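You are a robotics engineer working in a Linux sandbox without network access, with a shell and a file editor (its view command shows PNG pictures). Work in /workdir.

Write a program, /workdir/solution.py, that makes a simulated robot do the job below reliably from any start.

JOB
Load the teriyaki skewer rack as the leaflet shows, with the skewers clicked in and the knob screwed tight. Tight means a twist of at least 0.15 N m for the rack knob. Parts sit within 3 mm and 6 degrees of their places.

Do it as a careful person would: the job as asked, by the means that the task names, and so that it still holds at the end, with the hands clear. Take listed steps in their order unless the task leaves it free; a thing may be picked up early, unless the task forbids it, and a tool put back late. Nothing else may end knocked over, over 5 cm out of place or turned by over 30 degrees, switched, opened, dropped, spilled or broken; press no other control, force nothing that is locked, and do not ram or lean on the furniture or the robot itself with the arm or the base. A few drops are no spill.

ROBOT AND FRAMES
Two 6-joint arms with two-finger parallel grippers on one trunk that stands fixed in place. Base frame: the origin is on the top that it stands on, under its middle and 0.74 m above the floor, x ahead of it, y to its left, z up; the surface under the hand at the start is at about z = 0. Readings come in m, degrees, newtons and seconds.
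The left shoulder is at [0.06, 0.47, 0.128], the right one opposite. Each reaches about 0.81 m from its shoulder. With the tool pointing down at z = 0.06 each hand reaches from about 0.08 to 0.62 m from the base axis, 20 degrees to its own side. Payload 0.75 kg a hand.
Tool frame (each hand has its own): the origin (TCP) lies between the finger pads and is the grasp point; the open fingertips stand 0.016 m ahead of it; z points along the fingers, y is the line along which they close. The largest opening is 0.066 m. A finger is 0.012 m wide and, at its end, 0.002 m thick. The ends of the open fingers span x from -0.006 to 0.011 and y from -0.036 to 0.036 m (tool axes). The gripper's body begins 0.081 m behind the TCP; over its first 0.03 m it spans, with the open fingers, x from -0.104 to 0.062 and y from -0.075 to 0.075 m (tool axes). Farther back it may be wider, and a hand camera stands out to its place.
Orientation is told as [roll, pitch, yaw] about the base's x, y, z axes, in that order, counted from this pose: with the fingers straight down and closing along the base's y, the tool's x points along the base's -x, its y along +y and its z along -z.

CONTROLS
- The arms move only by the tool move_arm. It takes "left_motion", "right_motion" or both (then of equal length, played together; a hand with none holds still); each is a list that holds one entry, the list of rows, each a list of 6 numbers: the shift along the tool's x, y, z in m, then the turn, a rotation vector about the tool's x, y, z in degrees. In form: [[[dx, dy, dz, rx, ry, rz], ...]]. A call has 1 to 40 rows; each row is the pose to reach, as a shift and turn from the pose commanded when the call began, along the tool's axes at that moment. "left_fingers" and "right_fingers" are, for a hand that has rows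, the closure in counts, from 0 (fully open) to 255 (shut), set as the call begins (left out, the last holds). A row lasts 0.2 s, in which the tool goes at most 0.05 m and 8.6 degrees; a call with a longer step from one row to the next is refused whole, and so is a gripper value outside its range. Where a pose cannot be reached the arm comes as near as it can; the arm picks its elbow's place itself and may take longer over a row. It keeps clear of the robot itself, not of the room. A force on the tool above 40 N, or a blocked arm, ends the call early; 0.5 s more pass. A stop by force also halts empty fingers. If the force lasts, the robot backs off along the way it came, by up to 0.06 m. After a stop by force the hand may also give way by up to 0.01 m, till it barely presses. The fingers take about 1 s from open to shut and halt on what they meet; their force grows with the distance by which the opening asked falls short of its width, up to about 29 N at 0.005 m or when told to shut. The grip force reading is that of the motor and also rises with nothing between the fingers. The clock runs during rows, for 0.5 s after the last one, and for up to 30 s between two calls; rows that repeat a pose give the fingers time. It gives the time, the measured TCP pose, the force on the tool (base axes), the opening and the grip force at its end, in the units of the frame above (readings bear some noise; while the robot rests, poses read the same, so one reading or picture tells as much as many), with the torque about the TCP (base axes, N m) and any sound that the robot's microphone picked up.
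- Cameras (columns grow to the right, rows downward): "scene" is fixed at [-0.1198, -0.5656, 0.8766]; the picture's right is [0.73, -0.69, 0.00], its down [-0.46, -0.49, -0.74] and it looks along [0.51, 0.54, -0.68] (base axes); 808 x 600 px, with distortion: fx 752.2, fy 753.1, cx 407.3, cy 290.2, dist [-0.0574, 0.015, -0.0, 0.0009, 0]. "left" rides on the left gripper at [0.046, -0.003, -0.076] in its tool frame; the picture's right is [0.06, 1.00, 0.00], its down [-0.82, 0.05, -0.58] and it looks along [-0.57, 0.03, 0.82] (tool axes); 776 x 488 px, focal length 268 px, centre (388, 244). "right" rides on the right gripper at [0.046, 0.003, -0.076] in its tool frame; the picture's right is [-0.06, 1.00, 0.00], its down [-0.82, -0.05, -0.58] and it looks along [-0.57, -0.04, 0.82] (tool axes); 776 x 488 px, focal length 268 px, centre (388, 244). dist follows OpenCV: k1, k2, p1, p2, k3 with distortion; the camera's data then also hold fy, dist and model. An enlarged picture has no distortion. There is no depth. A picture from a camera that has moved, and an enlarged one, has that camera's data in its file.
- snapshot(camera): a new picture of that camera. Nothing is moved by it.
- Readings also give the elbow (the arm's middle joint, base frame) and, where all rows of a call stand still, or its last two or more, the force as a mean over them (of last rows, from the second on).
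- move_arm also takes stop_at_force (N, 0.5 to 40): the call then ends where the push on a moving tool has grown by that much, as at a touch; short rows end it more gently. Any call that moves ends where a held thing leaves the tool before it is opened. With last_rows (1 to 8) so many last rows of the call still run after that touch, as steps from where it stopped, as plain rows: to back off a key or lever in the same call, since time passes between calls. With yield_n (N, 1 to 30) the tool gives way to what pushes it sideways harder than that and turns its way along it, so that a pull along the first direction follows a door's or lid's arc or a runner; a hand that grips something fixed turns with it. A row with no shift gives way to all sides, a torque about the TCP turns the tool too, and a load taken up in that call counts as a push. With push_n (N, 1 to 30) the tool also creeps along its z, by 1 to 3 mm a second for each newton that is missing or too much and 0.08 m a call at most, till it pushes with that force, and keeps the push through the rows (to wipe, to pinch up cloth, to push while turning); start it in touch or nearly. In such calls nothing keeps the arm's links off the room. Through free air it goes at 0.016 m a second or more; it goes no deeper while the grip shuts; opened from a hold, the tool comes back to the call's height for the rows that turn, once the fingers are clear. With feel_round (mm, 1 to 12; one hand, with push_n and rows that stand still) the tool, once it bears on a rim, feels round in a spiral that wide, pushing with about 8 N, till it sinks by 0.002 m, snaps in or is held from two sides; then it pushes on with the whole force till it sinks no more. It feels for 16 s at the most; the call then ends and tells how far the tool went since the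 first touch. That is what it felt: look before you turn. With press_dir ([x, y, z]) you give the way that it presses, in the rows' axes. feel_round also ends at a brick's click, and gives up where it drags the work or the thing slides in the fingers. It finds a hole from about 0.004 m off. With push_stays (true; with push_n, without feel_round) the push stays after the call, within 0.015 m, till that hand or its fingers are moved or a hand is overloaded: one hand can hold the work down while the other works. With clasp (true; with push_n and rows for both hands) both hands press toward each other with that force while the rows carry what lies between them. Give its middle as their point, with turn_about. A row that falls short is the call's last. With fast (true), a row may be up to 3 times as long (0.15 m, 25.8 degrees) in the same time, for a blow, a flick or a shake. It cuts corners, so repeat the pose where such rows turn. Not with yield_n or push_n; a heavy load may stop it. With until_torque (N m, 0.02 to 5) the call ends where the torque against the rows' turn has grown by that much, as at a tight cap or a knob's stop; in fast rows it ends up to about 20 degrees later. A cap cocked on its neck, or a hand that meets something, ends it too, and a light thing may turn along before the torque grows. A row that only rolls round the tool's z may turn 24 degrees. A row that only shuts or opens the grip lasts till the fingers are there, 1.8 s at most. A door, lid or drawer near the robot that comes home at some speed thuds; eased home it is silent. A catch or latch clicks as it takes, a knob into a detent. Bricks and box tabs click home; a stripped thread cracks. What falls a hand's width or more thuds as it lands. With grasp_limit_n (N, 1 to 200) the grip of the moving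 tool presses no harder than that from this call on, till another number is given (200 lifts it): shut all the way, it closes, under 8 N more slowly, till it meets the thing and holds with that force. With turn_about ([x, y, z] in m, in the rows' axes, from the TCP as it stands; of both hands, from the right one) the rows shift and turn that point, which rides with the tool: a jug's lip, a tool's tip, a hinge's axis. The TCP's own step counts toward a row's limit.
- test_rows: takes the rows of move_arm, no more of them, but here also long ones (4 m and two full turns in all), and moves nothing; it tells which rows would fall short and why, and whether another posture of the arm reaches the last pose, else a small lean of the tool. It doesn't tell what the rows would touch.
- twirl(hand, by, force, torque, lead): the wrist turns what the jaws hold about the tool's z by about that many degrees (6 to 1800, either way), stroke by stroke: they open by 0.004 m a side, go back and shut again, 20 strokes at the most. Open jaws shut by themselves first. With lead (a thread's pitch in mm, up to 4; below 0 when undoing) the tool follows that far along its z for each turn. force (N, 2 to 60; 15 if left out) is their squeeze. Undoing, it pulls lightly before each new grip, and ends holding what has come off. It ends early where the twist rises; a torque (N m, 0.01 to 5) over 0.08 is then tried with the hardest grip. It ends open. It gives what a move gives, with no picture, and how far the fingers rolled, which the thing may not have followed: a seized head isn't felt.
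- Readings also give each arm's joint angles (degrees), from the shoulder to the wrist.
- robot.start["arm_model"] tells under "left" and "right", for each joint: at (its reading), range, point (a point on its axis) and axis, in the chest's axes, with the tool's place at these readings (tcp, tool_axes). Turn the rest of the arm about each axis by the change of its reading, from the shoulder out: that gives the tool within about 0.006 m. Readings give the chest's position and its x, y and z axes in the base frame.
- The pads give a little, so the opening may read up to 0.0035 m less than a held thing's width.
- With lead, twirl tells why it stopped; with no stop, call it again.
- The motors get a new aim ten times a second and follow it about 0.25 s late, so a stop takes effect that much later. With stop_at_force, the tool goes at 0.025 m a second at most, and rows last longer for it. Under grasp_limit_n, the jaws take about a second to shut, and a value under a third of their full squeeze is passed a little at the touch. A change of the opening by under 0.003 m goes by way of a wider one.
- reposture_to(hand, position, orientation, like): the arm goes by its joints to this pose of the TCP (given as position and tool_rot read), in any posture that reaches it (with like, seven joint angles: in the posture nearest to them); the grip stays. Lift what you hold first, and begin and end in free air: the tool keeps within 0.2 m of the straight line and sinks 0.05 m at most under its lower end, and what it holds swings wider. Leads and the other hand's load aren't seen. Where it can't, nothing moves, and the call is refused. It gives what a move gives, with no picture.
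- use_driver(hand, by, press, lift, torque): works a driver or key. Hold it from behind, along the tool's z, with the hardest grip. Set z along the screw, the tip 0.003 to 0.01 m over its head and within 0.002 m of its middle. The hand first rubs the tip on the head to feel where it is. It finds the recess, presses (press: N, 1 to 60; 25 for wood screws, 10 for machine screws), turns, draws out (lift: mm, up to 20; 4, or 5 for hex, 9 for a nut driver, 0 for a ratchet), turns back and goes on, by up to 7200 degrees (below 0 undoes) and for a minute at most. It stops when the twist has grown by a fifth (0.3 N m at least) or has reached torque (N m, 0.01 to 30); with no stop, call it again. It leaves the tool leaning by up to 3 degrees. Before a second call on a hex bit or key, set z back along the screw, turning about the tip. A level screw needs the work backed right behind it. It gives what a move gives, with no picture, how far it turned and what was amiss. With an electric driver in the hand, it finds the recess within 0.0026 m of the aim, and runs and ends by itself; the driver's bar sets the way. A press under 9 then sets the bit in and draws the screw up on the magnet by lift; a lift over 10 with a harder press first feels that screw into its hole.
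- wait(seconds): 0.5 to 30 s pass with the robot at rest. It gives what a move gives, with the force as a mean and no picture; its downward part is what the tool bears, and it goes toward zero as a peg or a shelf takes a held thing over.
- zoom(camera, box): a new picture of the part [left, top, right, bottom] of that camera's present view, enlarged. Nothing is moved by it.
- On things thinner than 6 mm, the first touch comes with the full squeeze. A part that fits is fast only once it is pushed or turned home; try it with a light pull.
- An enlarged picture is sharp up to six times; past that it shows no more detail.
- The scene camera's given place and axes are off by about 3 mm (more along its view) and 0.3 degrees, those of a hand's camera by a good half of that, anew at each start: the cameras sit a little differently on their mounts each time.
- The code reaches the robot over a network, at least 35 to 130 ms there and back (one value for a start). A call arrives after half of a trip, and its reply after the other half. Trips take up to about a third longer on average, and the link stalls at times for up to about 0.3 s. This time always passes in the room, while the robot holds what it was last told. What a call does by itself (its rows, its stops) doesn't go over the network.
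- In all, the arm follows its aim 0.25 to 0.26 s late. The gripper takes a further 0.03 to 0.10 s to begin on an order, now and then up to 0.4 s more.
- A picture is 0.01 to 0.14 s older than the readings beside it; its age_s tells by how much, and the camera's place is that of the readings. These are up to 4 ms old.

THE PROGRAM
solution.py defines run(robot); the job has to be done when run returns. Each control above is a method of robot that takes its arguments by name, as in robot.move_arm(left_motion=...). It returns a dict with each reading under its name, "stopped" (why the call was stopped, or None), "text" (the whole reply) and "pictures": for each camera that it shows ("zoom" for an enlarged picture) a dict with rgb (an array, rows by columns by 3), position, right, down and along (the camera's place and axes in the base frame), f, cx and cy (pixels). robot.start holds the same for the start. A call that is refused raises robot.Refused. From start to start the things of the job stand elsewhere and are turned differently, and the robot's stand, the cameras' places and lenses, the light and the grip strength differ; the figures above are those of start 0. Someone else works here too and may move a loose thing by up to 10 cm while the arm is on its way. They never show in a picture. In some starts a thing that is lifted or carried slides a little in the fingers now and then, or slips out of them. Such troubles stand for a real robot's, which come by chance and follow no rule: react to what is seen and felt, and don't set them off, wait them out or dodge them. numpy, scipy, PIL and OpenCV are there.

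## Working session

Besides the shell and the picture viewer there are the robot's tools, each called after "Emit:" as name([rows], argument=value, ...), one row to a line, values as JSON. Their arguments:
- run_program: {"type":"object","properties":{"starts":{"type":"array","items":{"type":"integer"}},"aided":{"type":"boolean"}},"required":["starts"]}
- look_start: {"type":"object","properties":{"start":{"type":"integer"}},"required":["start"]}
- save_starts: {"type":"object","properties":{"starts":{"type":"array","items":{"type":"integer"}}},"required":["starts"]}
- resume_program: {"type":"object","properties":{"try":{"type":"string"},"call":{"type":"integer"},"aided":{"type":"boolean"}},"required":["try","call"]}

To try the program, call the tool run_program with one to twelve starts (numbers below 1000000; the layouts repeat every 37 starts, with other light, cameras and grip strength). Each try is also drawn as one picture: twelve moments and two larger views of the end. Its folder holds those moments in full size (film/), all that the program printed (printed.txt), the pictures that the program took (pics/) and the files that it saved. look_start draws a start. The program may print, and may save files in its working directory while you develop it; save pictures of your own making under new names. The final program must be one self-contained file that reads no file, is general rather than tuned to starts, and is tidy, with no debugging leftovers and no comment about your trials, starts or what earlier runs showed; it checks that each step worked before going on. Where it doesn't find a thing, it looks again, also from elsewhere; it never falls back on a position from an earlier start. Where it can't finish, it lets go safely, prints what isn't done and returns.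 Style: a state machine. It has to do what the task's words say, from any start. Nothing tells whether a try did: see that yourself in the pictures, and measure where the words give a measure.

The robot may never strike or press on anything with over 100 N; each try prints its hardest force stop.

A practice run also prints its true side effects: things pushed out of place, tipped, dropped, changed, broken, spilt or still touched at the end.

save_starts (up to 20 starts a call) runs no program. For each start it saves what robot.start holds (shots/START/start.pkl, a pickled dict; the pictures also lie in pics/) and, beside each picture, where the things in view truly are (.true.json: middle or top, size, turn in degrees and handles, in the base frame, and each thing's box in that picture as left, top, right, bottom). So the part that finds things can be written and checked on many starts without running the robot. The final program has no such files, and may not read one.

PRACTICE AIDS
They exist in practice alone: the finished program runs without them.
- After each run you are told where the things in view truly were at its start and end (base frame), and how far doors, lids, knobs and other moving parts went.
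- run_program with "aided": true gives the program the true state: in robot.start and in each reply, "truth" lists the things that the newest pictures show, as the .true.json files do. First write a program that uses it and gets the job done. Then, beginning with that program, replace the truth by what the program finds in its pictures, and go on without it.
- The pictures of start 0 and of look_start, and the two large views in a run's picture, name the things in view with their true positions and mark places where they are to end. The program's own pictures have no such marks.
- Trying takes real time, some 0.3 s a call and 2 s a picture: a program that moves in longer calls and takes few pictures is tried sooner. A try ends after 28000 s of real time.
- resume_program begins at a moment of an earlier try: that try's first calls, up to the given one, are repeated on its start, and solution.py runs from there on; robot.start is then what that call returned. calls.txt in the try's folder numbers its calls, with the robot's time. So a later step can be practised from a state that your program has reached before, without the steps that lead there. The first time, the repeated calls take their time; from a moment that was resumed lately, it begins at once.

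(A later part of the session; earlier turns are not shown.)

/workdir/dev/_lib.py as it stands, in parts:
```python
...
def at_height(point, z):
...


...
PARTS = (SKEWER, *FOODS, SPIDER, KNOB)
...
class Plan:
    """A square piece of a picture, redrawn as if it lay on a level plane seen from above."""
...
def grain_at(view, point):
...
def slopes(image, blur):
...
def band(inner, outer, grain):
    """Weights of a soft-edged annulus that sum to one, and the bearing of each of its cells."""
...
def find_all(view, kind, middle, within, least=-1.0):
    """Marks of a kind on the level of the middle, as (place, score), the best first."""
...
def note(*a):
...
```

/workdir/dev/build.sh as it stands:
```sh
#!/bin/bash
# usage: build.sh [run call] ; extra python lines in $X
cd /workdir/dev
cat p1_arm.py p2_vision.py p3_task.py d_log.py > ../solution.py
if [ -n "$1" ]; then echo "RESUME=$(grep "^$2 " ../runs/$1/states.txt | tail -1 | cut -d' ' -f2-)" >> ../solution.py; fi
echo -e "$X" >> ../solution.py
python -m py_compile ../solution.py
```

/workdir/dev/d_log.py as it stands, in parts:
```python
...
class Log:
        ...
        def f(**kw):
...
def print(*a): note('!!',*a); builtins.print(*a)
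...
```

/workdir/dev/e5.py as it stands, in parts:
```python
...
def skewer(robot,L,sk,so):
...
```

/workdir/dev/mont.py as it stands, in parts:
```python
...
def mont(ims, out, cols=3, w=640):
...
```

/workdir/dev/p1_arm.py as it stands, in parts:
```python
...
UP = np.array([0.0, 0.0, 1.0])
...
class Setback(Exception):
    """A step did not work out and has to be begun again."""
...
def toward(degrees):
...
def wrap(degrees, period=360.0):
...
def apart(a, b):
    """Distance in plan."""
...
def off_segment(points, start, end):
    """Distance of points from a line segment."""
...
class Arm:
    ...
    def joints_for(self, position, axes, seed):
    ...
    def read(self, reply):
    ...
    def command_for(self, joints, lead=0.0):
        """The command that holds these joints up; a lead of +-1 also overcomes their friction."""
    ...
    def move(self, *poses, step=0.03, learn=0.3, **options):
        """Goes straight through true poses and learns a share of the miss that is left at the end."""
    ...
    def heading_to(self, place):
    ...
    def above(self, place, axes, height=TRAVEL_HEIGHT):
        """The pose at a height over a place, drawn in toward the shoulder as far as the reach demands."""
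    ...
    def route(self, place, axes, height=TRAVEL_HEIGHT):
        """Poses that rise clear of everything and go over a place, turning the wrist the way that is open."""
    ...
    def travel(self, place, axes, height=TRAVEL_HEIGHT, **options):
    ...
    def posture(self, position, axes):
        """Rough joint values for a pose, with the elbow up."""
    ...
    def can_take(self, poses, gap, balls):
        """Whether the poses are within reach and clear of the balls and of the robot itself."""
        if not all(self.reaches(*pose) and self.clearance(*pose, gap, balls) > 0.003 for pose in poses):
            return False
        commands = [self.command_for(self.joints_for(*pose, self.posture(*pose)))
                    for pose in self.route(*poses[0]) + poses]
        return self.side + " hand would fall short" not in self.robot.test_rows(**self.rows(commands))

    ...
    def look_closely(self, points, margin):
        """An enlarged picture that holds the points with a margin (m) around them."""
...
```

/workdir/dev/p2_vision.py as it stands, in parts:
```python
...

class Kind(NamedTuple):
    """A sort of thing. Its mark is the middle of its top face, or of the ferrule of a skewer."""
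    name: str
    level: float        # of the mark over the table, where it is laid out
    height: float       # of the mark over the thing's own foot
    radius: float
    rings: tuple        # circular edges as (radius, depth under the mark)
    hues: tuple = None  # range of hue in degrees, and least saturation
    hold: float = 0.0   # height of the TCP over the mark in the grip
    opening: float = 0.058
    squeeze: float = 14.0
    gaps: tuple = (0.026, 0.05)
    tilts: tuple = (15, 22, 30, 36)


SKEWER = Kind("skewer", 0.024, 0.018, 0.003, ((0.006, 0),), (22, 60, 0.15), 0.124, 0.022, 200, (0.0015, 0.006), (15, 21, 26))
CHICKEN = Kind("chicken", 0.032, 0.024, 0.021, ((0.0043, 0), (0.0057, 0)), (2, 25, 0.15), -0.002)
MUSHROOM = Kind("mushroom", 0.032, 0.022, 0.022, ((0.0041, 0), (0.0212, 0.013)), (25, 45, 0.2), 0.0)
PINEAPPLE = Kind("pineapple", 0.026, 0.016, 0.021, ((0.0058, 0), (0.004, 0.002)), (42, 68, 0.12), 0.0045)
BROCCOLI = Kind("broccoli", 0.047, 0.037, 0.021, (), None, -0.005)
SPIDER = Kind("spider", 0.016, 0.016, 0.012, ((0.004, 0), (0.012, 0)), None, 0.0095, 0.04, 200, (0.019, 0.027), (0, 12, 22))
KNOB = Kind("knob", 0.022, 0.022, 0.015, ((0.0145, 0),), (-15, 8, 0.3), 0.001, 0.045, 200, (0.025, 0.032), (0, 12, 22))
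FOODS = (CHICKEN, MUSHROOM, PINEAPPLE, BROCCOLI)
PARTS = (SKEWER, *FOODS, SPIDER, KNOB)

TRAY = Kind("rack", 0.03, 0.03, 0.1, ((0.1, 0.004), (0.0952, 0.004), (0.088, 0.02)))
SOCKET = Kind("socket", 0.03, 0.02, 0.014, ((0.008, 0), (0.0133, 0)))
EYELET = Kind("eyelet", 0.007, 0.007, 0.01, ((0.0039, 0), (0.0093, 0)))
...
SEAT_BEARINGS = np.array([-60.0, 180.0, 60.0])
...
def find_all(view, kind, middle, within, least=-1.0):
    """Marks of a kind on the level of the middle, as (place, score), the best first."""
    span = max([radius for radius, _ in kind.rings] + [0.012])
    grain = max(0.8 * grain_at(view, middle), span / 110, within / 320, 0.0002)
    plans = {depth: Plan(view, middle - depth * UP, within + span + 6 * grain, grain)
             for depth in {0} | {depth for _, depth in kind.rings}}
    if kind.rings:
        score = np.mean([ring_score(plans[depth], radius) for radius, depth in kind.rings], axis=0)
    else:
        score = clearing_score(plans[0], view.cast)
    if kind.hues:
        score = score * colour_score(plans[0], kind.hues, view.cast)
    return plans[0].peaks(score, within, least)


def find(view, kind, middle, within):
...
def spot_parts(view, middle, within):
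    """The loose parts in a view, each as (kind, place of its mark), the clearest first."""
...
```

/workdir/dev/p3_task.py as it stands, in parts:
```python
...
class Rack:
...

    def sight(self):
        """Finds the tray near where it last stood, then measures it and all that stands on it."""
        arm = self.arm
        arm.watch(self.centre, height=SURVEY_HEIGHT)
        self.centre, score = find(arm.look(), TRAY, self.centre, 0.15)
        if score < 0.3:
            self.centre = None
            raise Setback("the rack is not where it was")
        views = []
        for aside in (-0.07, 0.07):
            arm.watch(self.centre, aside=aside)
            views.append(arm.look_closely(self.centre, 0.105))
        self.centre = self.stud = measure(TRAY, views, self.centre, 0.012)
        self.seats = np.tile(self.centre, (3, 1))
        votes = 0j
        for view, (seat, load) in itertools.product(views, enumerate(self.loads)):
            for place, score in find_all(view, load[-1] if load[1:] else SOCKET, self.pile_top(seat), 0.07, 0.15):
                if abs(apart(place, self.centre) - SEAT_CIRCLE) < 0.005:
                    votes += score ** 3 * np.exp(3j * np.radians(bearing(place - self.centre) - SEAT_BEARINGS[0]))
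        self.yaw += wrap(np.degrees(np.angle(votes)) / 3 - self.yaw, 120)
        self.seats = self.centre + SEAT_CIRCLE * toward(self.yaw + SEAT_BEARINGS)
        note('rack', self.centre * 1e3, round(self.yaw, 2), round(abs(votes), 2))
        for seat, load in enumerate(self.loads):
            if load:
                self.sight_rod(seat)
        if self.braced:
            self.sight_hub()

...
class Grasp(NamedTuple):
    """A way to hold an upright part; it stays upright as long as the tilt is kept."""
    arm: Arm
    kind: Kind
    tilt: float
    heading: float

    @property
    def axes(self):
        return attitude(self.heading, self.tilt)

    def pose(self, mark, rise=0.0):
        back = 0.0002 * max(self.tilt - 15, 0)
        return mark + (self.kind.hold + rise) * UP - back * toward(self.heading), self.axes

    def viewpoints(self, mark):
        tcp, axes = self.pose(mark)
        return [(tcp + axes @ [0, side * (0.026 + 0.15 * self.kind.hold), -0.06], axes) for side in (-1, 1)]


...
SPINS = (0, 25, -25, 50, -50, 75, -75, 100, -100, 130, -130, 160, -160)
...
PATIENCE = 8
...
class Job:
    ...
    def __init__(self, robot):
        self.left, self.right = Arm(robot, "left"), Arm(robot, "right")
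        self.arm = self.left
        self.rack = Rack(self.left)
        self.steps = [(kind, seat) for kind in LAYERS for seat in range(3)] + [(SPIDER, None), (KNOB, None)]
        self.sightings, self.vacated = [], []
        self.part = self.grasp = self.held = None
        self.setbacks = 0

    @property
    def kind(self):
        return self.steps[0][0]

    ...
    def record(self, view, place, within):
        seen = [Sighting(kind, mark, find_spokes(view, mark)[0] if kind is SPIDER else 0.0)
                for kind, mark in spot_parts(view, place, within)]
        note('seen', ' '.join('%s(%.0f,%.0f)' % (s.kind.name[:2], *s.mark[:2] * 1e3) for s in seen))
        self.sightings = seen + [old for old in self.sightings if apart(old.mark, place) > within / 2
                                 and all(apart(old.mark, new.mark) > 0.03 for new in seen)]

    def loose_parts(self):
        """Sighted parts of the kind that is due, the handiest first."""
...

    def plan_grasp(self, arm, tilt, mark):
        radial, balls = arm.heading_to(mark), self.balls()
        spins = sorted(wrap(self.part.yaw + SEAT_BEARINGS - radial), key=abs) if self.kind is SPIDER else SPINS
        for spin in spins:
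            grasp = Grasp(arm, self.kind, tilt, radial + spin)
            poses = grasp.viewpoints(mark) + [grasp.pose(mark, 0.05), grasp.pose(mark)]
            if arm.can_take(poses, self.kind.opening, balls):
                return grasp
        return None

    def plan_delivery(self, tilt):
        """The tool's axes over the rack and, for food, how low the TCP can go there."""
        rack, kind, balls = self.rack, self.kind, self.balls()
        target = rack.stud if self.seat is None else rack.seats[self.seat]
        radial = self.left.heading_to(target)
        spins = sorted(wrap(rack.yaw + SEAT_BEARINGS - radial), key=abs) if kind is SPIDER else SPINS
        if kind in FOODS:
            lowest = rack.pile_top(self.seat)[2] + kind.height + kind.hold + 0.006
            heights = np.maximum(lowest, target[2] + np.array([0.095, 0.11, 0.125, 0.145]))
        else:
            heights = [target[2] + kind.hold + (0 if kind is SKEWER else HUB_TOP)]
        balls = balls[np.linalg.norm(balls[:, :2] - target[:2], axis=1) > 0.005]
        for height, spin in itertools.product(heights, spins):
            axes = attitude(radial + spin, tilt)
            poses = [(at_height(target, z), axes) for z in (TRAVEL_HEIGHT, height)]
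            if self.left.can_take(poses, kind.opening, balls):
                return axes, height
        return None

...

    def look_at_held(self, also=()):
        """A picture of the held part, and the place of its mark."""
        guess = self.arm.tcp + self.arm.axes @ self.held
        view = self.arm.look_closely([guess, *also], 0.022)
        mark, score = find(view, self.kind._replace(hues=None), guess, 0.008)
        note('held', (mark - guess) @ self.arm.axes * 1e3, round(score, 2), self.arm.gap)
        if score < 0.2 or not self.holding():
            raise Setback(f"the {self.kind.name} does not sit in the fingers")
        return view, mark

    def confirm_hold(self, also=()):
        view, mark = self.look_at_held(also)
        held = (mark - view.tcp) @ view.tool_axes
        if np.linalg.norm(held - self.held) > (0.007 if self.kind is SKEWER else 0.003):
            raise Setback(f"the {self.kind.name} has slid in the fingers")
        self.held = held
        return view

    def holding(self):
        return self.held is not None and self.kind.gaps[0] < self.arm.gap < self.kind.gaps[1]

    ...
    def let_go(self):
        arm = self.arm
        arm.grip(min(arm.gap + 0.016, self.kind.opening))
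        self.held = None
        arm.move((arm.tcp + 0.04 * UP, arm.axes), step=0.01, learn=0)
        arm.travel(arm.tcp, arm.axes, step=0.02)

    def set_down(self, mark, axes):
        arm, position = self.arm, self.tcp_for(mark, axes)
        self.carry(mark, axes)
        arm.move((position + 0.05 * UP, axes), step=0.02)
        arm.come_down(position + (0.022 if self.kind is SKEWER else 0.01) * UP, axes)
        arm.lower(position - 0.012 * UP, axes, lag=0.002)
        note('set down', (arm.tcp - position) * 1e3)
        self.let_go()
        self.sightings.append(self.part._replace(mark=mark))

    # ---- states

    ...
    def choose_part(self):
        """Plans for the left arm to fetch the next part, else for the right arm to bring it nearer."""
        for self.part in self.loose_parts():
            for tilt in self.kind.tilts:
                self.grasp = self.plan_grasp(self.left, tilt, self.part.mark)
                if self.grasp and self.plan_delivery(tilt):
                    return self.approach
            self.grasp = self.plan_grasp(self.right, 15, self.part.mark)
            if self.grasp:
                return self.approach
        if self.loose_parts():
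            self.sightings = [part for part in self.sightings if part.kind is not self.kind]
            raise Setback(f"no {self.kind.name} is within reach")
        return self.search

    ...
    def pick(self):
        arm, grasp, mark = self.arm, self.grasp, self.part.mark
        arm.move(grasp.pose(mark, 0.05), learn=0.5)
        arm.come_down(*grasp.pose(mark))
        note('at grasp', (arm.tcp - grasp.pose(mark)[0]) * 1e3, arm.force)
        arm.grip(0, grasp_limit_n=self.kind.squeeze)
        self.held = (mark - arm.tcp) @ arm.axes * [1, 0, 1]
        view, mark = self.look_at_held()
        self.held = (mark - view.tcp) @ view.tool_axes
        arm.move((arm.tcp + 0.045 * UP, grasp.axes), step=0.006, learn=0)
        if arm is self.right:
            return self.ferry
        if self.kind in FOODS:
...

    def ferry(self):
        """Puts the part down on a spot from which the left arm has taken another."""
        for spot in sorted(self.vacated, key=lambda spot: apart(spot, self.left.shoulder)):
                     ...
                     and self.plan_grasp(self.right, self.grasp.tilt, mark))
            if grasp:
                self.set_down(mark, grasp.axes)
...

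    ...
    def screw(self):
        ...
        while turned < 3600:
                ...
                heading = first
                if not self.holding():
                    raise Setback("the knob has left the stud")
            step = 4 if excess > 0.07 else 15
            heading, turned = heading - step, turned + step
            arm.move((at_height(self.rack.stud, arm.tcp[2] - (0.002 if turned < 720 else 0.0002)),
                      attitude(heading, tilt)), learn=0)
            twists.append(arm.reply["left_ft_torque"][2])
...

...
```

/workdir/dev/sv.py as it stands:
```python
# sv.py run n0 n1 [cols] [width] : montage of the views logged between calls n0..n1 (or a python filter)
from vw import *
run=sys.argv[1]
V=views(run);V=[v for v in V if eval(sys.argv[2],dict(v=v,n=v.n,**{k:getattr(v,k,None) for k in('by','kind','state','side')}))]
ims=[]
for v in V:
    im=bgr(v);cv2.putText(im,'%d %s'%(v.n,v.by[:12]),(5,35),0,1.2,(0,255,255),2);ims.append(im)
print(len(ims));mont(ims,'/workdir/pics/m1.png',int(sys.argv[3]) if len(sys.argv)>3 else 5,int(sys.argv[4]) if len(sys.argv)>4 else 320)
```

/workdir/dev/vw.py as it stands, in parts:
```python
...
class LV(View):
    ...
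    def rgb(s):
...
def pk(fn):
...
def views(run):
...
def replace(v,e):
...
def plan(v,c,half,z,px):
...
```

```bash
cd /workdir/dev; cat > ed.py <<'E'
import sys
class F:
    def __init__(s,fn): s.fn=fn; s.t=open(fn).read()
    def rep(s,a,b):
        assert s.t.count(a)==1,(s.t.count(a),a); s.t=s.t.replace(a,b); return s
    def span(s,a,b,new):
        assert s.t.count(a)==1,(s.t.count(a),a)
        i=s.t.index(a); j=s.t.index(b,i+1); s.t=s.t[:i]+new+s.t[j:]; return s
    def __enter__(s): return s
    def __exit__(s,e,*a):
        if e is None: open(s.fn,'w').write(s.t)
E
python - <<'E'
from ed import F
with F('p2_vision.py') as f:
    f.span('class Kind','FOODS =','''class Kind(NamedTuple):
    """A sort of thing. Its mark is the middle of its top face, or of the ferrule of a skewer."""
    name: str
    level: float            # of the mark over the table, where it is laid out
    height: float           # of the mark over the thing's own foot
    radius: float
    rings: tuple            # circular edges as (radius, depth under the mark)
    surround: tuple = ()    # more of them, which show only before it is picked up
    hues: tuple = None      # range of hue in degrees, and least saturation
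    hold: float = 0.0       # height of the TCP over the mark in the grip
    opening: float = 0.058
    squeeze: float = 16.0
    gaps: tuple = (0.026, 0.05)
    tilts: tuple = (15, 23, 30, 36)


SKEWER = Kind("skewer", 0.025, 0.018, 0.003, ((0.0058, 0),), ((0.0068, 0.002),), (22, 60, 0.15),
              hold=0.124, opening=0.022, squeeze=200, gaps=(0.0015, 0.006), tilts=(15, 21, 26))
CHICKEN = Kind("chicken", 0.032, 0.024, 0.021, ((0.0043, 0), (0.0057, 0)), hues=(2, 25, 0.15), hold=-0.003)
MUSHROOM = Kind("mushroom", 0.032, 0.022, 0.022, ((0.0041, 0),), ((0.0212, 0.013),), (25, 45, 0.2), hold=-0.003)
PINEAPPLE = Kind("pineapple", 0.026, 0.016, 0.021, ((0.0058, 0), (0.004, 0.002)), hues=(42, 68, 0.12), hold=0.0035)
BROCCOLI = Kind("broccoli", 0.047, 0.037, 0.021, (), hold=-0.006)
SPIDER = Kind("spider", 0.016, 0.016, 0.012, ((0.004, 0), (0.012, 0)),
              hold=0.0095, opening=0.04, squeeze=200, gaps=(0.019, 0.027), tilts=(0, 12, 22))
KNOB = Kind("knob", 0.022, 0.022, 0.015, ((0.0145, 0),), hues=(-15, 8, 0.3),
            hold=0.001, opening=0.045, squeeze=200, gaps=(0.025, 0.032), tilts=(0, 12, 22))
''')
    f.rep('''    span = max([radius for radius, _ in kind.rings] + [0.012])''','''    rings = kind.rings + kind.surround
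    span = max([radius for radius, _ in rings] + [0.012])''')
    f.rep('for _, depth in kind.rings}}','for _, depth in rings}}').rep('    if kind.rings:','    if rings:').rep('for radius, depth in kind.rings]','for radius, depth in rings]')
with F('p1_arm.py') as f:
    f.rep('''        commands = [self.command_for(self.joints_for(*pose, self.posture(*pose)))
                    for pose in self.route(*poses[0]) + poses]
''','''        position, axes = poses[-1]
        overrun = position - 0.006 * UP - 0.002 * toward(self.heading_to(position)), axes
        commands = [self.command_for(self.joints_for(*pose, self.posture(*pose)))
                    for pose in self.route(*poses[0]) + poses + [overrun]]
''')
with F('p3_task.py') as f:
    f.rep('''    heading: float

''','''    heading: float
    outward: float = 0.0    # off the part's middle, away from the arm's own base

''')
    f.rep('''        back = 0.0002 * max(self.tilt - 15, 0)
        return mark + (self.kind.hold + rise) * UP - back * toward(self.heading), self.axes
''','''        return mark + (self.kind.hold + rise) * UP + self.outward * toward(self.arm.heading_to(mark)), self.axes
''')
    f.rep('''                for kind, mark in spot_parts(view, place, within)]
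''','''                for kind, mark in spot_parts(view, place, within) if not self.rack.hides(mark, view.eye)]
''')
    f.rep('''    def sight(self):''','''    def hides(self, place, eye):
        """Whether the line of sight to a place runs through the post or what stands in the sockets."""
        if self.seats is None:
            return False
        balls = np.array([ball for ball in self.balls() if ball[2] > self.centre[2]])
        return (off_segment(balls[:, :3], eye, place) < balls[:, 3] + 0.002).any()

    def sight(self):''')
    f.span('    def plan_grasp','    def plan_delivery','''    def plan_grasp(self, arm, tilt, mark, outward=0.0):
        """A grasp that has room; after a setback another heading is tried first."""
        radial, balls = arm.heading_to(mark), self.balls()
        spins = wrap(self.part.yaw + SEAT_BEARINGS - radial) if self.kind is SPIDER else SPINS
        for spin in sorted(spins, key=lambda spin: abs(spin - (0, 0, 50, -50)[self.setbacks % 4])):
            grasp = Grasp(arm, self.kind, tilt, radial + spin, outward)
            poses = grasp.viewpoints(mark) + [grasp.pose(mark, 0.05), grasp.pose(mark)]
            if arm.can_take(poses, self.kind.opening, balls):
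                return grasp
        return None

    def grasps(self):
        """Ways to fetch the part, the best first. The right arm only brings it nearer to the left."""
        mark = self.part.mark
        for outward, tilt in itertools.product((0.0, 0.004, 0.008) if self.kind in FOODS else (0.0,), self.kind.tilts):
            if tilt > 25 and self.free_spots():
                yield self.plan_grasp(self.right, 15, mark)
            if self.plan_delivery(tilt):
                yield self.plan_grasp(self.left, tilt, mark, outward)

    def free_spots(self):
        """Places nearer to the left arm than the part, from which that arm has taken other pieces."""
        home = self.left.shoulder
        return sorted((spot for spot in self.vacated if apart(spot, self.right.shoulder) < 0.6
                       and apart(spot, home) < apart(self.part.mark, home) - 0.03
                       and apart(spot, self.rack.centre) > TRAY.radius + 0.04
                       and all(apart(spot, part.mark) > 0.05 for part in self.sightings)),
                      key=lambda spot: apart(spot, home))

''')
    f.span('        """Plans for the left arm to fetch','        if self.loose_parts():','''        for self.part in self.loose_parts():
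            self.grasp = next(filter(None, self.grasps()), None)
            if self.grasp:
                return self.approach
''')
    f.span('        """Puts the part down on a spot','            if grasp:','''        for spot in self.free_spots():
            mark = spot + self.kind.height * UP
            grasp = self.plan_grasp(self.right, self.grasp.tilt, mark)
''')
    f.span('    def look_at_held','    def holding','''    def look_at_held(self, also=()):
        """A picture of the held part, the place of its mark in the tool's frame, and the score."""
        guess = self.arm.tcp + self.arm.axes @ self.held
        view = self.arm.look_closely([guess, *also], 0.024)
        mark, score = find(view, self.kind._replace(surround=(), hues=None), guess, 0.008)
        note('held', (mark - guess) @ self.arm.axes * 1e3, round(score, 2), self.arm.gap)
        return view, (mark - view.tcp) @ view.tool_axes, score

    def confirm_hold(self, also=()):
        view, held, score = self.look_at_held(also)
        if score < 0.2 or not self.holding() or np.linalg.norm(held - self.held) > 0.0035 + 0.03 * self.kind.hold:
            raise Setback(f"the {self.kind.name} has slid in the fingers")
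        self.held = held
        return view

''')
    f.rep('''        view, mark = self.look_at_held()
        self.held = (mark - view.tcp) @ view.tool_axes
''','''        if not self.holding():
            raise Setback(f"the fingers have missed the {self.kind.name}")
        if self.kind in FOODS:
            _, held, score = self.look_at_held()
            self.held = held if score > 0.25 else self.held
''')
    f.rep('''        self.held = None
        if self.setbacks >= PATIENCE:
            return self.finish
        self.arm.travel(self.arm.tcp, self.arm.axes, step=0.015)
        return self.calibrate_arms
''','''        else:
            self.let_go()
        return self.calibrate_arms if self.setbacks < PATIENCE else self.finish
''')
    f.rep('''        arm.move((arm.tcp + 0.04 * UP, arm.axes), step=0.01, learn=0)
''','''        arm.move(arm.above(arm.tcp, arm.axes, arm.tcp[2] + 0.04), step=0.01, learn=0)
''')
E
X="PATIENCE=3" ./build.sh 023_start0 725; sed -n '724,728p' ../runs/023_start0/calls.txt | cut -c1-150
```

```text
724 1012.9 s move_arm
725 1013.1 s zoom
726 1014.2 s move_arm
727 1015.9 s move_arm
728 1016.1 s snapshot
```

Emit:
resume_program(try="023_start0", call=725)

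```text
start 0: the program ran to its end; ended at 2283 s after 962 calls; force stops 0; side effects: none; picture: runs/024_start0/film.png
truly, at the start (base frame, m): skewer rack middle [0.361, 0.145, 0.094], turned -90.0 degrees; chicken chunk middle [0.22, 0.445, 0.02], turned 107.0 degrees; chicken chunk middle [0.241, 0.376, 0.02], turned 154.0 degrees; chicken chunk middle [0.262, 0.307, 0.02], turned -159.0 degrees; mushroom cap middle [0.25, -0.027, 0.021], turned 118.0 degrees; mushroom cap middle [0.247, -0.099, 0.021], turned 165.0 degrees; mushroom cap middle [0.243, -0.171, 0.021], turned -148.0 degrees; chicken chunk middle [0.289, 0.466, 0.02], turned 169.0 degrees; chicken chunk middle [0.31, 0.397, 0.02], turned -144.0 degrees; chicken chunk middle [0.331, 0.328, 0.02], turned -97.0 degrees; pineapple chunk middle [0.32, -0.031, 0.018], turned -180.0 degrees; pineapple chunk middle [0.317, -0.104, 0.018], turned -133.0 degrees; pineapple chunk middle [0.315, -0.176, 0.018], turned -86.0 degrees; broccoli crown middle [0.394, -0.034, 0.029], turned -149.0 degrees; broccoli crown middle [0.39, -0.106, 0.029], turned -102.0 degrees; broccoli crown middle [0.387, -0.178, 0.029], turned -55.0 degrees
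truly, at the end (base frame, m): skewer rack middle [0.361, 0.145, 0.094], turned -90.0 degrees; chicken chunk middle [0.389, 0.194, 0.088], turned -178.0 degrees; chicken chunk middle [0.389, 0.094, 0.042], turned 132.0 degrees; chicken chunk middle [0.39, 0.196, 0.042], turned 175.0 degrees; mushroom cap middle [0.391, 0.094, 0.065], turned 141.0 degrees; mushroom cap middle [0.304, 0.144, 0.065], turned 180.0 degrees; mushroom cap middle [0.388, 0.196, 0.065], turned -110.0 degrees; chicken chunk middle [0.303, 0.145, 0.042], turned 128.0 degrees; chicken chunk middle [0.39, 0.094, 0.088], turned -179.0 degrees; chicken chunk middle [0.304, 0.145, 0.088], turned -126.0 degrees; pineapple chunk middle [0.388, 0.097, 0.108], turned 142.0 degrees; pineapple chunk middle [0.303, 0.143, 0.108], turned -120.0 degrees; pineapple chunk middle [0.39, 0.196, 0.108], turned 15.0 degrees; broccoli crown middle [0.39, 0.096, 0.135], turned -143.0 degrees; broccoli crown middle [0.303, 0.144, 0.135], turned -63.0 degrees; broccoli crown middle [0.389, 0.195, 0.135], turned -20.0 degrees
choose_part: no chicken is within reach
thread: the pineapple has slid in the fingers
thread: the pineapple has slid in the fingers
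thread: the broccoli has slid in the fingers
thread: the broccoli has slid in the fingers
thread: the broccoli has slid in the fingers
seat_spider: the spider hangs askew
seat_spider: stopped in row 10 (left hand): the held thing left the tool; the commanded pose is now the measured one
seat_spider: the spider hangs askew
```

```bash
cd /workdir; cut -c1-260 runs/$(ls runs | tail -1)/out.txt | grep -vE "down \[|rod [012]|seat [012]|measure rack|rod ahead|tip|at grasp" | head -120
```

```text
[2] ===== 9 chicken 2 clock 1013.1 real 0
[14] !! choose_part: no chicken is within reach
[23] rack [357.33 141.7   30.38] 0.58 0.81
[35] ===== 9 chicken 2 clock 1044.1 real 22
[37] seen 
[39] seen 
[41] seen ch(218,442) kn(187,209)
[41] ===== 9 chicken 2 clock 1057.2 real 36
[53] grasp left [217.79 442.06  32.  ] 15 -130
[55] seen ch(218,443)
[60] measure chicken [217.46 442.37  29.83] [0.44 0.41] 0.01
[60] measure chicken [217.49 442.42  29.82] [0.46 0.41] 0.02
[67] held [ 0.18 -0.15 -0.05] 0.38 0.0407
[71] held [-1.37 -0.31  0.38] 0.34 0.0402
[92] pile [-0.55 -1.84  0.  ] 0.45
[92] ===== 8 pineapple 0 clock 1119.4 real 81
[94] grasp left [323.47 -34.8   26.  ] 15 0
[96] seen br(388,-37) pi(317,-34)
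[101] measure pineapple [317.21 -34.23  25.2 ] [0.43 0.49] 0.03
[101] measure pineapple [317.21 -34.22  25.23] [0.45 0.5 ] 0.03
[108] held [-0.65 -1.49  0.17] 0.45 0.0373
[112] held [ 3.23 -0.71 -0.85] 0.33 0.0373
[112] !! thread: the pineapple has slid in the fingers
[135] rack [357.18 141.89  30.65] -0.62 1.73
[147] ===== 8 pineapple 0 clock 1196.1 real 135
[149] grasp left [317.21 -34.22  25.23] 15 0
[151] seen pi(318,-37) br(381,-28)
[156] measure pineapple [317.38 -36.74  25.45] [0.41 0.47] 0.11
[156] measure pineapple [317.38 -36.75  25.45] [0.42 0.46] 0.11
[163] held [-0.24 -0.81  0.06] 0.48 0.0373
[167] held [-4.83  2.06  1.26] 0.26 0.0373
[167] !! thread: the pineapple has slid in the fingers
[185] rack [357.23 141.82  30.64] -0.75 1.85
[197] ===== 8 pineapple 0 clock 1267.4 real 185
[199] grasp left [317.38 -36.75  25.45] 15 50
[201] seen pi(318,-40) br(375,-28)
[206] measure pineapple [317.93 -39.88  25.53] [0.46 0.45] 0.07
[206] measure pineapple [317.95 -39.9   25.52] [0.47 0.46] 0.07
[213] held [-0.19 -1.85  0.05] 0.56 0.0431
[217] held [ 0.07 -1.36 -0.02] 0.54 0.0373
[245] pile [-0.45  1.47  0.  ] 0.39
[245] ===== 7 pineapple 1 clock 1329.2 real 227
[248] grasp left [ 319.56 -107.03   26.  ] 23 0
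[250] seen br(384,-108) pi(314,-106)
[255] measure pineapple [ 313.83 -106.15   24.88] [0.48 0.47] 0.01
[255] measure pineapple [ 313.83 -106.16   24.87] [0.49 0.51] 0.01
[261] held [ 0.14 -1.22 -0.06] 0.35 0.0377
[265] held [-0.87 -0.73  0.36] 0.5 0.037
[285] pile [0.49 0.14 0.  ] 0.39
[285] ===== 6 pineapple 2 clock 1381.7 real 264
[288] grasp right [ 315.34 -178.9    26.  ] 15 0
[291] seen pi(316,-179)
[296] measure pineapple [ 315.47 -178.83   25.58] [0.53 0.53] 0.12
[296] measure pineapple [ 315.46 -178.86   25.63] [0.52 0.51] 0.12
[303] held [-1.22 -1.81  0.32] 0.57 0.0379
[327] ===== 6 pineapple 2 clock 1440.6 real 301
[351] grasp left [236.66 -31.12  24.88] 30 -75
[354] seen pi(230,-32)
[359] measure pineapple [228.86 -32.35  24.73] [0.57 0.58] 0.1
[359] measure pineapple [228.94 -32.3   24.81] [0.56 0.56] 0.1
[366] held [-1.13 -1.31  0.67] 0.41 0.0376
[370] held [-1.31 -0.69  0.74] 0.41 0.0372
[390] pile [-1.57  0.56  0.  ] 0.39
[390] ===== 5 broccoli 0 clock 1506.5 real 347
[393] grasp left [374.68 -28.3   47.  ] 23 50
[395] seen br(389,-36)
[400] measure broccoli [389.94 -37.95  42.36] [0.76 0.72] 0.03
[400] measure broccoli [390.03 -37.96  42.41] [0.76 0.74] 0.0
[413] held [-1.44  0.73  0.61] 0.68 0.0378
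[417] held [-4.2  -0.94  1.76] 0.67 0.0344
[417] !! thread: the broccoli has slid in the fingers
[442] rack [357.18 141.86  30.42] -0.49 2.92
[454] ===== 5 broccoli 0 clock 1593.4 real 400
[456] grasp left [390.03 -37.96  42.41] 15 0
[458] seen br(388,-38)
[463] measure broccoli [389.06 -39.61  42.36] [0.66 0.67] 0.01
[463] measure broccoli [389.   -39.47  42.82] [0.69 0.68] 0.01
[479] held [ 0.47 -1.75 -0.12] 0.64 0.0375
[483] held [-3.17 -0.03  0.83] 0.61 0.0369
[511] pile [ 1.7  -2.61  0.  ] 0.59
[511] ===== 4 broccoli 1 clock 1662.3 real 455
[514] grasp right [ 384.07 -107.95   47.  ] 15 0
[517] seen br(391,-111)
[522] measure broccoli [ 390.94 -111.1    44.32] [0.71 0.75] 0.1
[522] measure broccoli [ 391.03 -111.06   44.25] [0.71 0.75] 0.11
[530] held [-0.17  0.27  0.04] 0.71 0.0382
[547] ===== 4 broccoli 1 clock 1715.6 real 489
[571] grasp left [228.94 -32.3   45.81] 30 -75
[574] seen br(223,-31)
[579] measure broccoli [221.77 -33.53  41.11] [0.54 0.55] 0.03
[579] measure broccoli [222.1  -33.04  42.01] [0.58 0.6 ] 0.15
[586] held [ 2.19  1.39 -1.27] 0.32 0.0436
[590] held [ 4.2  -3.3  -2.41] 0.38 0.0344
[590] !! thread: the broccoli has slid in the fingers
[610] rack [357.06 141.94  30.05] 0.46 1.37
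[622] ===== 4 broccoli 1 clock 1806.5 real 558
[624] grasp left [222.1  -33.04  42.01] 15 0
[626] seen br(219,-34)
[631] measure broccoli [218.93 -34.1   43.53] [0.64 0.64] 0.19
[631] measure broccoli [218.88 -33.91  44.02] [0.66 0.66] 0.17
[639] held [ 2.29 -1.13 -0.6 ] 0.44 0.0434
[643] held [-2.41 -0.79  0.63] 0.44 0.0434
[663] pile [ 1.78 -2.15  0.  ] 0.58
[663] ===== 3 broccoli 2 clock 1859.7 real 607
[666] grasp right [ 384.44 -183.25   47.  ] 15 0
[669] seen br(387,-183)
[674] measure broccoli [ 387.38 -182.32   42.99] [0.68 0.72] 0.07
[674] measure broccoli [ 387.44 -182.31   43.06] [0.71 0.73] 0.08
[685] held [-1.22 -1.8   0.34] 0.65 0.0365
[703] ===== 3 broccoli 2 clock 1918.0 real 643
[733] grasp left [218.88 -33.91  44.02] 36 -25
[736] seen br(212,-35)
[741] measure broccoli [212.12 -37.76  40.48] [0.38 0.52] 0.27
[741] measure broccoli [211.85 -37.89  41.16] [0.44 0.59] 0.37
[748] held [ 5.12 -1.41 -3.66] 0.38 0.0341
[752] held [ 3.88 -2.92 -2.79] 0.41 0.0342
[752] !! thread: the broccoli has slid in the fingers
[773] rack [357.31 142.04  30.48] 0.39 1.08
[785] ===== 3 broccoli 2 clock 2008.9 real 707
[787] grasp left [211.85 -37.89  41.16] 15 0
```

```bash
cd /workdir; cut -c1-200 runs/024_start0/out.txt | grep -vE "down \[|rod [012]|seat [012]|measure rack|rod ahead|tip" | tail -42; cd dev; python sv.py 024_start0 "by=='look_at_held' and n in (108,112,163,167,213,217,413,417,479,483,586,590,639,643,748,752) or kind=='spider' and by in('seat_spider','look_at_held')" 4 400; python - <<'E'
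from vw import *
L=pk('/workdir/runs/024_start0/log.pkl')
for n,name,kw,d,dt in L[3:6]+L[328:332]: print(n,name,len(kw.get('left_motion',[[]])[0]),d['text'][:330])
E
```

```text
[787] grasp left [211.85 -37.89  41.16] 15 0
[789] seen br(211,-43)
[794] measure broccoli [210.73 -44.54  42.77] [0.68 0.71] 0.1
[794] measure broccoli [210.68 -44.36  43.25] [0.69 0.72] 0.15
[803] at grasp [-0.3  -0.26 -1.32] [-0.8  3.   1.2]
[805] held [ 2.07 -2.56 -0.55] 0.55 0.0346
[809] held [-2.46 -0.83  0.63] 0.54 0.034
[831] pile [ 1.54 -1.71  0.  ] 0.56
[831] ===== 2 spider None clock 2069.1 real 767
[833] grasp left [476.81 466.68  16.  ] 0 -49
[835] seen sp(477,467)
[840] measure spider [476.87 466.88  14.01] [0.42 0.36] 0.04
[840] measure spider [476.87 466.88  13.97] [0.51 0.47] 0.05
[845] at grasp [ 0.17  0.25 -0.56] [0.4 0.2 1.7]
[850] held [ 0.03 -1.24  0.01] 0.33 0.0235
[851] tray [ 0.06 -0.11  0.  ] 0.21
[851] spokes 8.630211202581364 -0.21012177228765927 0.06472685188055038
[851] !! seat_spider: the spider hangs askew
[871] rack [357.31 142.01  30.55] -0.09 2.42
[883] ===== 2 spider None clock 2152.6 real 823
[885] grasp left [476.87 466.88  13.97] 0 -49
[887] seen sp(478,466)
[892] measure spider [477.75 465.74  13.69] [0.41 0.36] 0.06
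[892] measure spider [477.76 465.76  13.61] [0.53 0.47] 0.04
[897] at grasp [ 0.3   0.67 -0.3 ] [1.1 0.1 1.5]
[901]   >> move_arm stopped in row 10 (left hand): the held thing left the tool; the commanded pose is now the measured one ['stopped in row 10 (left hand): the held thing left the tool; the commanded
[901] !! seat_spider: stopped in row 10 (left hand): the held thing left the tool; the commanded pose is now the measured one
[910] rack [357.37 141.59  29.59] 0.46 2.75
[922] ===== 2 spider None clock 2211.1 real 862
[924] seen mu(405,279)
[926] seen sp(474,466) mu(410,366)
[926] ===== 2 spider None clock 2218.1 real 872
[928] grasp left [473.67 466.24  16.  ] 0 70
[930] seen sp(474,467)
[935] measure spider [473.58 466.96  13.91] [0.38 0.4 ] 0.15
[935] measure spider [473.6  467.01  13.86] [0.48 0.49] 0.1
[940] at grasp [ 0.05 -0.57  0.24] [1. 0. 2.]
[945] held [-1.76 -1.43 -0.03] 0.33 0.0233
[946] tray [ 0.16 -0.04  0.  ] 0.23
[946] spokes 6.140309567951033 -0.33993678791958837 0.08200368285179138
[946] !! seat_spider: the spider hangs askew
[962] END 2 clock 2282.5 real 913
warning 179 178
20
3 test_rows 4 every row is in reach
4 test_rows 4 every row is in reach
5 test_rows 4 every row is in reach
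328 test_rows 4 every row is in reach
329 test_rows 6 left hand would fall short: row 1, 2, 3, 4, 5, 6 (row 1: the arm would meet the other arm; short by 0.067 m and 10.0 degrees; no clear posture reaches the last pose from here; it does with the tool turned by [-4.0, 14.0, -4.0] degrees about the base axes)
330 test_rows 6 left hand would fall short: row 1, 2, 3, 4, 5, 6 (row 1: the arm would meet the other arm; short by 0.053 m and 5.0 degrees; no clear posture reaches the last pose from here; it does with the tool turned by [-10.0, 10.0, -4.0] degrees about the base axes)
331 test_rows 6 left hand would fall short: row 1, 2, 3, 4, 5, 6 (row 1: the arm would meet the other arm; short by 0.067 m and 13.0 degrees; another posture of the arm reaches the last pose)
```

View /workdir/pics/m1.png

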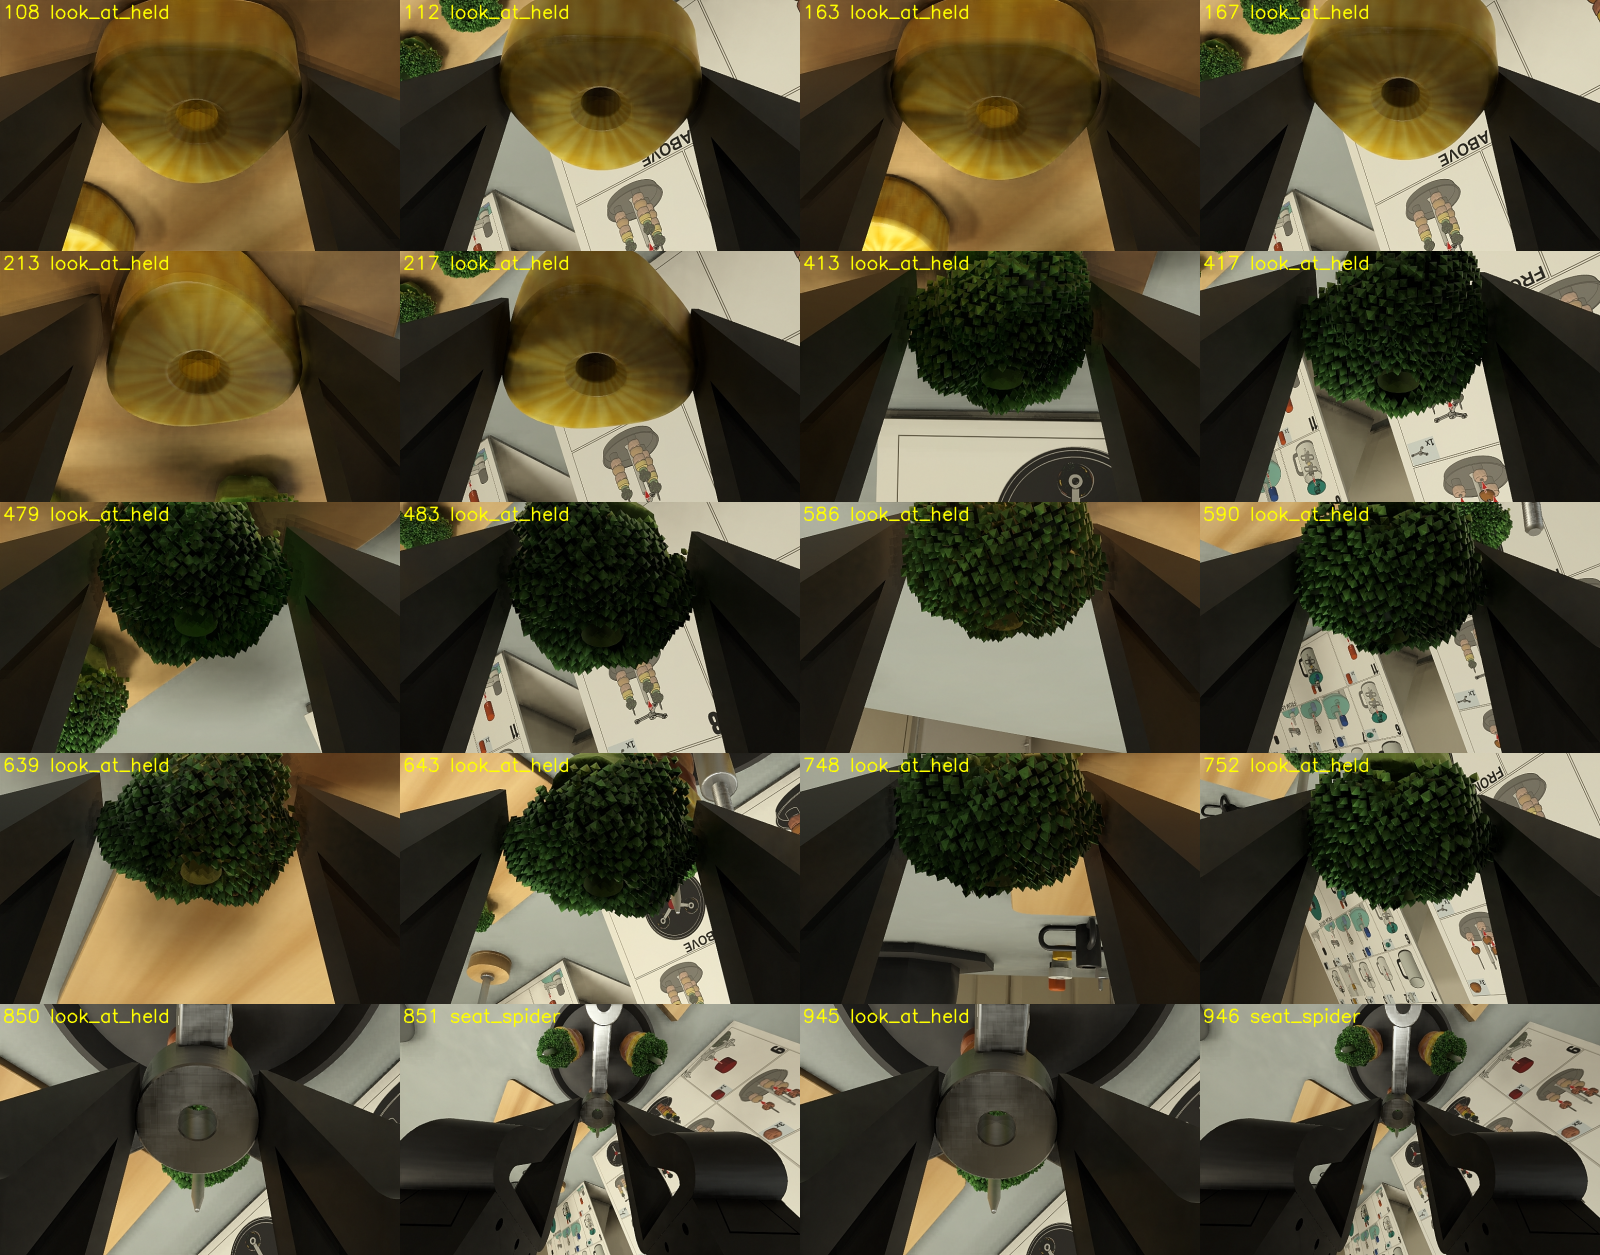

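```bash
cd /workdir/dev; cat > lg.py <<'E'
from vw import *
run=sys.argv[1];L=pk(f'/workdir/runs/{run}/log.pkl');side=sys.argv[4] if len(sys.argv)>4 else 'left'
for n,name,kw,d,dt in L[int(sys.argv[2]):int(sys.argv[3])+1]:
    if name in('move_arm','wait'):
        print(n,name[:4],len(kw.get(side+'_motion',[[]])[0]),kw.get(side+'_fingers',''),d['clock'],np.array(d[side+'_position'])*1e3,'F',d[side+'_wrist_force'],'Tz',d[side+'_ft_torque'][2],'gap',d[side+'_finger_gap'],d[side+'_grasp_force'],[l[:60] for l in d['text'].split('\n') if l.startswith(('heard','stopped'))] or '')
E
python lg.py 024_start0 897 903; python lg.py 023_start0 468 472; python lg.py 024_start0 211 216; cat > t5.py <<'E'
from rz import *
import _lib
V=[v for v in views('024_start0') if v.by=='look_at_held']
def cs(plan,cast):
    red, green, blue = cv2.split(cv2.GaussianBlur(plan.rgb, (0, 0), 0.0008 / plan.grain) / cast)
    crown = np.float32((green > 0.97*red) & (green > 1.25 * blue) & (red < 140))
    rough = np.hypot(*slopes(np.log(plan.rgb[..., 1] + 8), 0.8)).clip(0, 0.2)
    mean=lambda im,*r: cv2.filter2D(im, -1, band(*r, plan.grain)[0])
    around, inside = mean(rough*crown,.005,.008)/(mean(crown,.005,.008)+.01), mean(rough,0,.0032)
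    return .38*mean(crown,.005,.016)**2+.5*(around - inside) / (around + 0.01)*np.clip(4*mean(crown,.005,.008)-2.4,0,1)
_lib.clearing_score=cs
K={k.name:k for k in PARTS}
for v in V:
    if v.kind not in('pineapple','broccoli'): continue
    g=v.args[0][0];o=[]
    for rings in ([((.004,.002),),((.0038,.0015),)] if v.kind=='pineapple' else [()]):
        P=list(itertools.islice(find_all(v,K[v.kind]._replace(rings=rings,hues=None),g,.008),2))
        o+=[(P[0][0]-v.tcp)@v.tool_axes*1e3,np.array([p[1] for p in P])]
    print(v.n,v.kind,v.state,round(np.degrees(np.arccos(-v.tool_axes[2,2]))),*o)
E
python t5.py
```

```text
897 move 2  2173.2 [479.2 469.6  22.6] F [1.1, 0.1, 1.5] Tz 0.1 gap 0.0403 0.0 
898 move 1 255 2174.1 [479.1 469.8  22.4] F [-2.8, -0.2, 0.6] Tz -0.02 gap 0.0232 28.6 
899 move 10  2176.7 [477.6 470.2  67.2] F [-0.3, -1.1, -4.4] Tz -0.01 gap 0.0232 28.9 
901 move 29  2179.4 [476.7 470.6 189. ] F [2.1, -0.4, 1.5] Tz 0.01 gap 0.0 23.0 ['stopped in row 10 (left hand): the held thing left the tool;']
902 move 1 193 2180.8 [476.3 470.8 188.9] F [0.2, 0.2, -2.2] Tz -0.03 gap 0.0159 0.2 
903 move 7  2182.8 [475.6 471.  232.8] F [-6.4, 0.3, -3.9] Tz -0.06 gap 0.0159 0.0 
468 move 2  650.4 [ 239.8 -171.7   29.9] F [-1.1, -2.6, 2.7] Tz 0.06 gap 0.0579 0.0 
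469 move 1 255 651.9 [ 240.  -172.3   30. ] F [0.5, -1.4, -0.1] Tz 0.01 gap 0.0413 14.2 
471 move 10  655.3 [ 241.9 -172.7   82. ] F [-0.7, 4.6, -1.9] Tz -0.01 gap 0.0117 0.1 ['stopped in row 10 (left hand): the held thing left the tool;']
472 move 14  658.8 [ 227.8 -124.1  252. ] F [-0.5, -0.4, -3.7] Tz 0.03 gap 0.0004 0.0 
211 move 2  1287.1 [320.6 -39.4  29. ] F [0.6, -0.5, 2.7] Tz -0.06 gap 0.058 0.2 
212 move 1 255 1287.9 [320.4 -38.4  28.9] F [-1.9, 4.0, -0.6] Tz 0.01 gap 0.0431 0.0 
214 move 10  1290.8 [321.5 -41.1  76.4] F [2.4, -5.9, -1.0] Tz 0.04 gap 0.0373 13.7 
216 move 18  1295.3 [392.5  96.5 233.2] F [6.1, -7.5, 3.3] Tz 0.11 gap 0.0373 14.1 
warning 179 178
108 pineapple pick 15 [ 1.79 -0.76  3.41] [0.56 0.15] [ 2.43 -0.79  3.24] [0.52 0.16]
112 pineapple thread 15 [ 5.86 -0.85  2.62] [0.41 0.17] [ 5.97 -0.9   2.59] [0.6  0.18]
163 pineapple pick 15 [ 2.12 -0.73  2.28] [0.59 0.18] [ 2.71 -0.71  2.13] [0.54 0.19]
167 pineapple thread 15 [ 8.78 -0.92  0.91] [0.38 0.18] [ 9.04 -0.89  0.84] [0.43 0.18]
213 pineapple pick 15 [ 0.14 -0.41  3.48] [0.53 0.25] [ 0.79 -0.5   3.31] [0.52 0.22]
217 pineapple thread 15 [ 0.61 -1.23  3.09] [0.66 0.21] [ 1.12 -1.25  2.96] [0.65 0.17]
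261 pineapple pick 23 [ 3.01 -0.6   2.86] [0.49 0.17] [ 3.67 -0.64  2.58] [0.47 0.16]
265 pineapple thread 23 [ 2.98 -0.68  3.19] [0.64 0.23] [ 3.53 -0.71  2.96] [0.67 0.24]
303 pineapple pick 15 [-2.17 -1.52  4.86] [0.64 0.2 ] [-1.61 -1.51  4.71] [0.52 0.18]
366 pineapple pick 30 [ 4.01 -2.11  2.85] [0.4  0.27] [ 4.47 -2.04  2.58] [0.41 0.27]
370 pineapple thread 30 [ 4.02 -2.14  3.15] [0.47 0.2 ] [ 4.55 -2.1   2.84] [0.51 0.2 ]
413 broccoli pick 23 [-4.01  0.56 -4.17] [0.58]
417 broccoli thread 23 [-6.97  0.12 -2.18] [0.58 0.35]
479 broccoli pick 15 [-2.11 -1.22 -5.1 ] [0.52 0.12]
483 broccoli thread 15 [-4.31 -0.85 -4.22] [0.5  0.37]
530 broccoli pick 15 [-2.53  0.37 -4.31] [0.6  0.15]
586 broccoli pick 30 [ 0.86  0.58 -7.52] [0.31 0.31]
590 broccoli thread 30 [  7.96  -0.92 -10.92] [0.38 0.37]
639 broccoli pick 15 [ 0.5  -0.19 -6.  ] [0.45 0.43]
643 broccoli thread 15 [-0.02 -0.13 -5.45] [0.4  0.38]
685 broccoli pick 15 [-2.94 -2.17 -5.62] [0.54 0.38]
748 broccoli pick 36 [-6.24 -0.15 -3.44] [0.29 0.24]
752 broccoli thread 36 [  7.91  -3.26 -12.92] [0.44 0.42]
805 broccoli pick 15 [ 0.46 -2.72 -7.39] [0.47 0.29]
809 broccoli thread 14 [-0.19 -2.94 -6.97] [0.46 0.37]
```

```bash
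cd /workdir/dev; cat > t5.py <<'E'
from rz import *
V=[v for v in views('024_start0') if v.kind=='broccoli' and v.n in(395,400,417,483,586,590,639,643,805,809,831)]
ims=[];R=[];Q=[]
for v in V:
    g=np.reshape(v.args[0],(-1,3))[0]
    if v.by=='scan': g=at_height(g,.044)
    gr=max(.8*grain_at(v,g),.0002);pl=Plan(v,g,.02,gr);print(v.n,round(grain_at(v,g)*1e3,3),end=';')
    ims.append(np.uint8(255*(pl.rgb[:,:,::-1]/255)**.5))
    rough = np.hypot(*slopes(np.log(pl.rgb[..., 1] + 8), 0.8)).clip(0, 0.2)
    R.append(cv2.cvtColor(np.uint8(rough*1270),cv2.COLOR_GRAY2BGR))
mont(ims[:6]+R[:6]+ims[6:]+ims[:1]+R[6:],'/workdir/pics/m1.png',6,250)
E
python t5.py
```

```text
warning 179 178
395 0.193;400 0.139;417 0.098;483 0.098;586 0.096;590 0.098;639 0.097;643 0.098;805 0.097;809 0.097;831 0.151;
```

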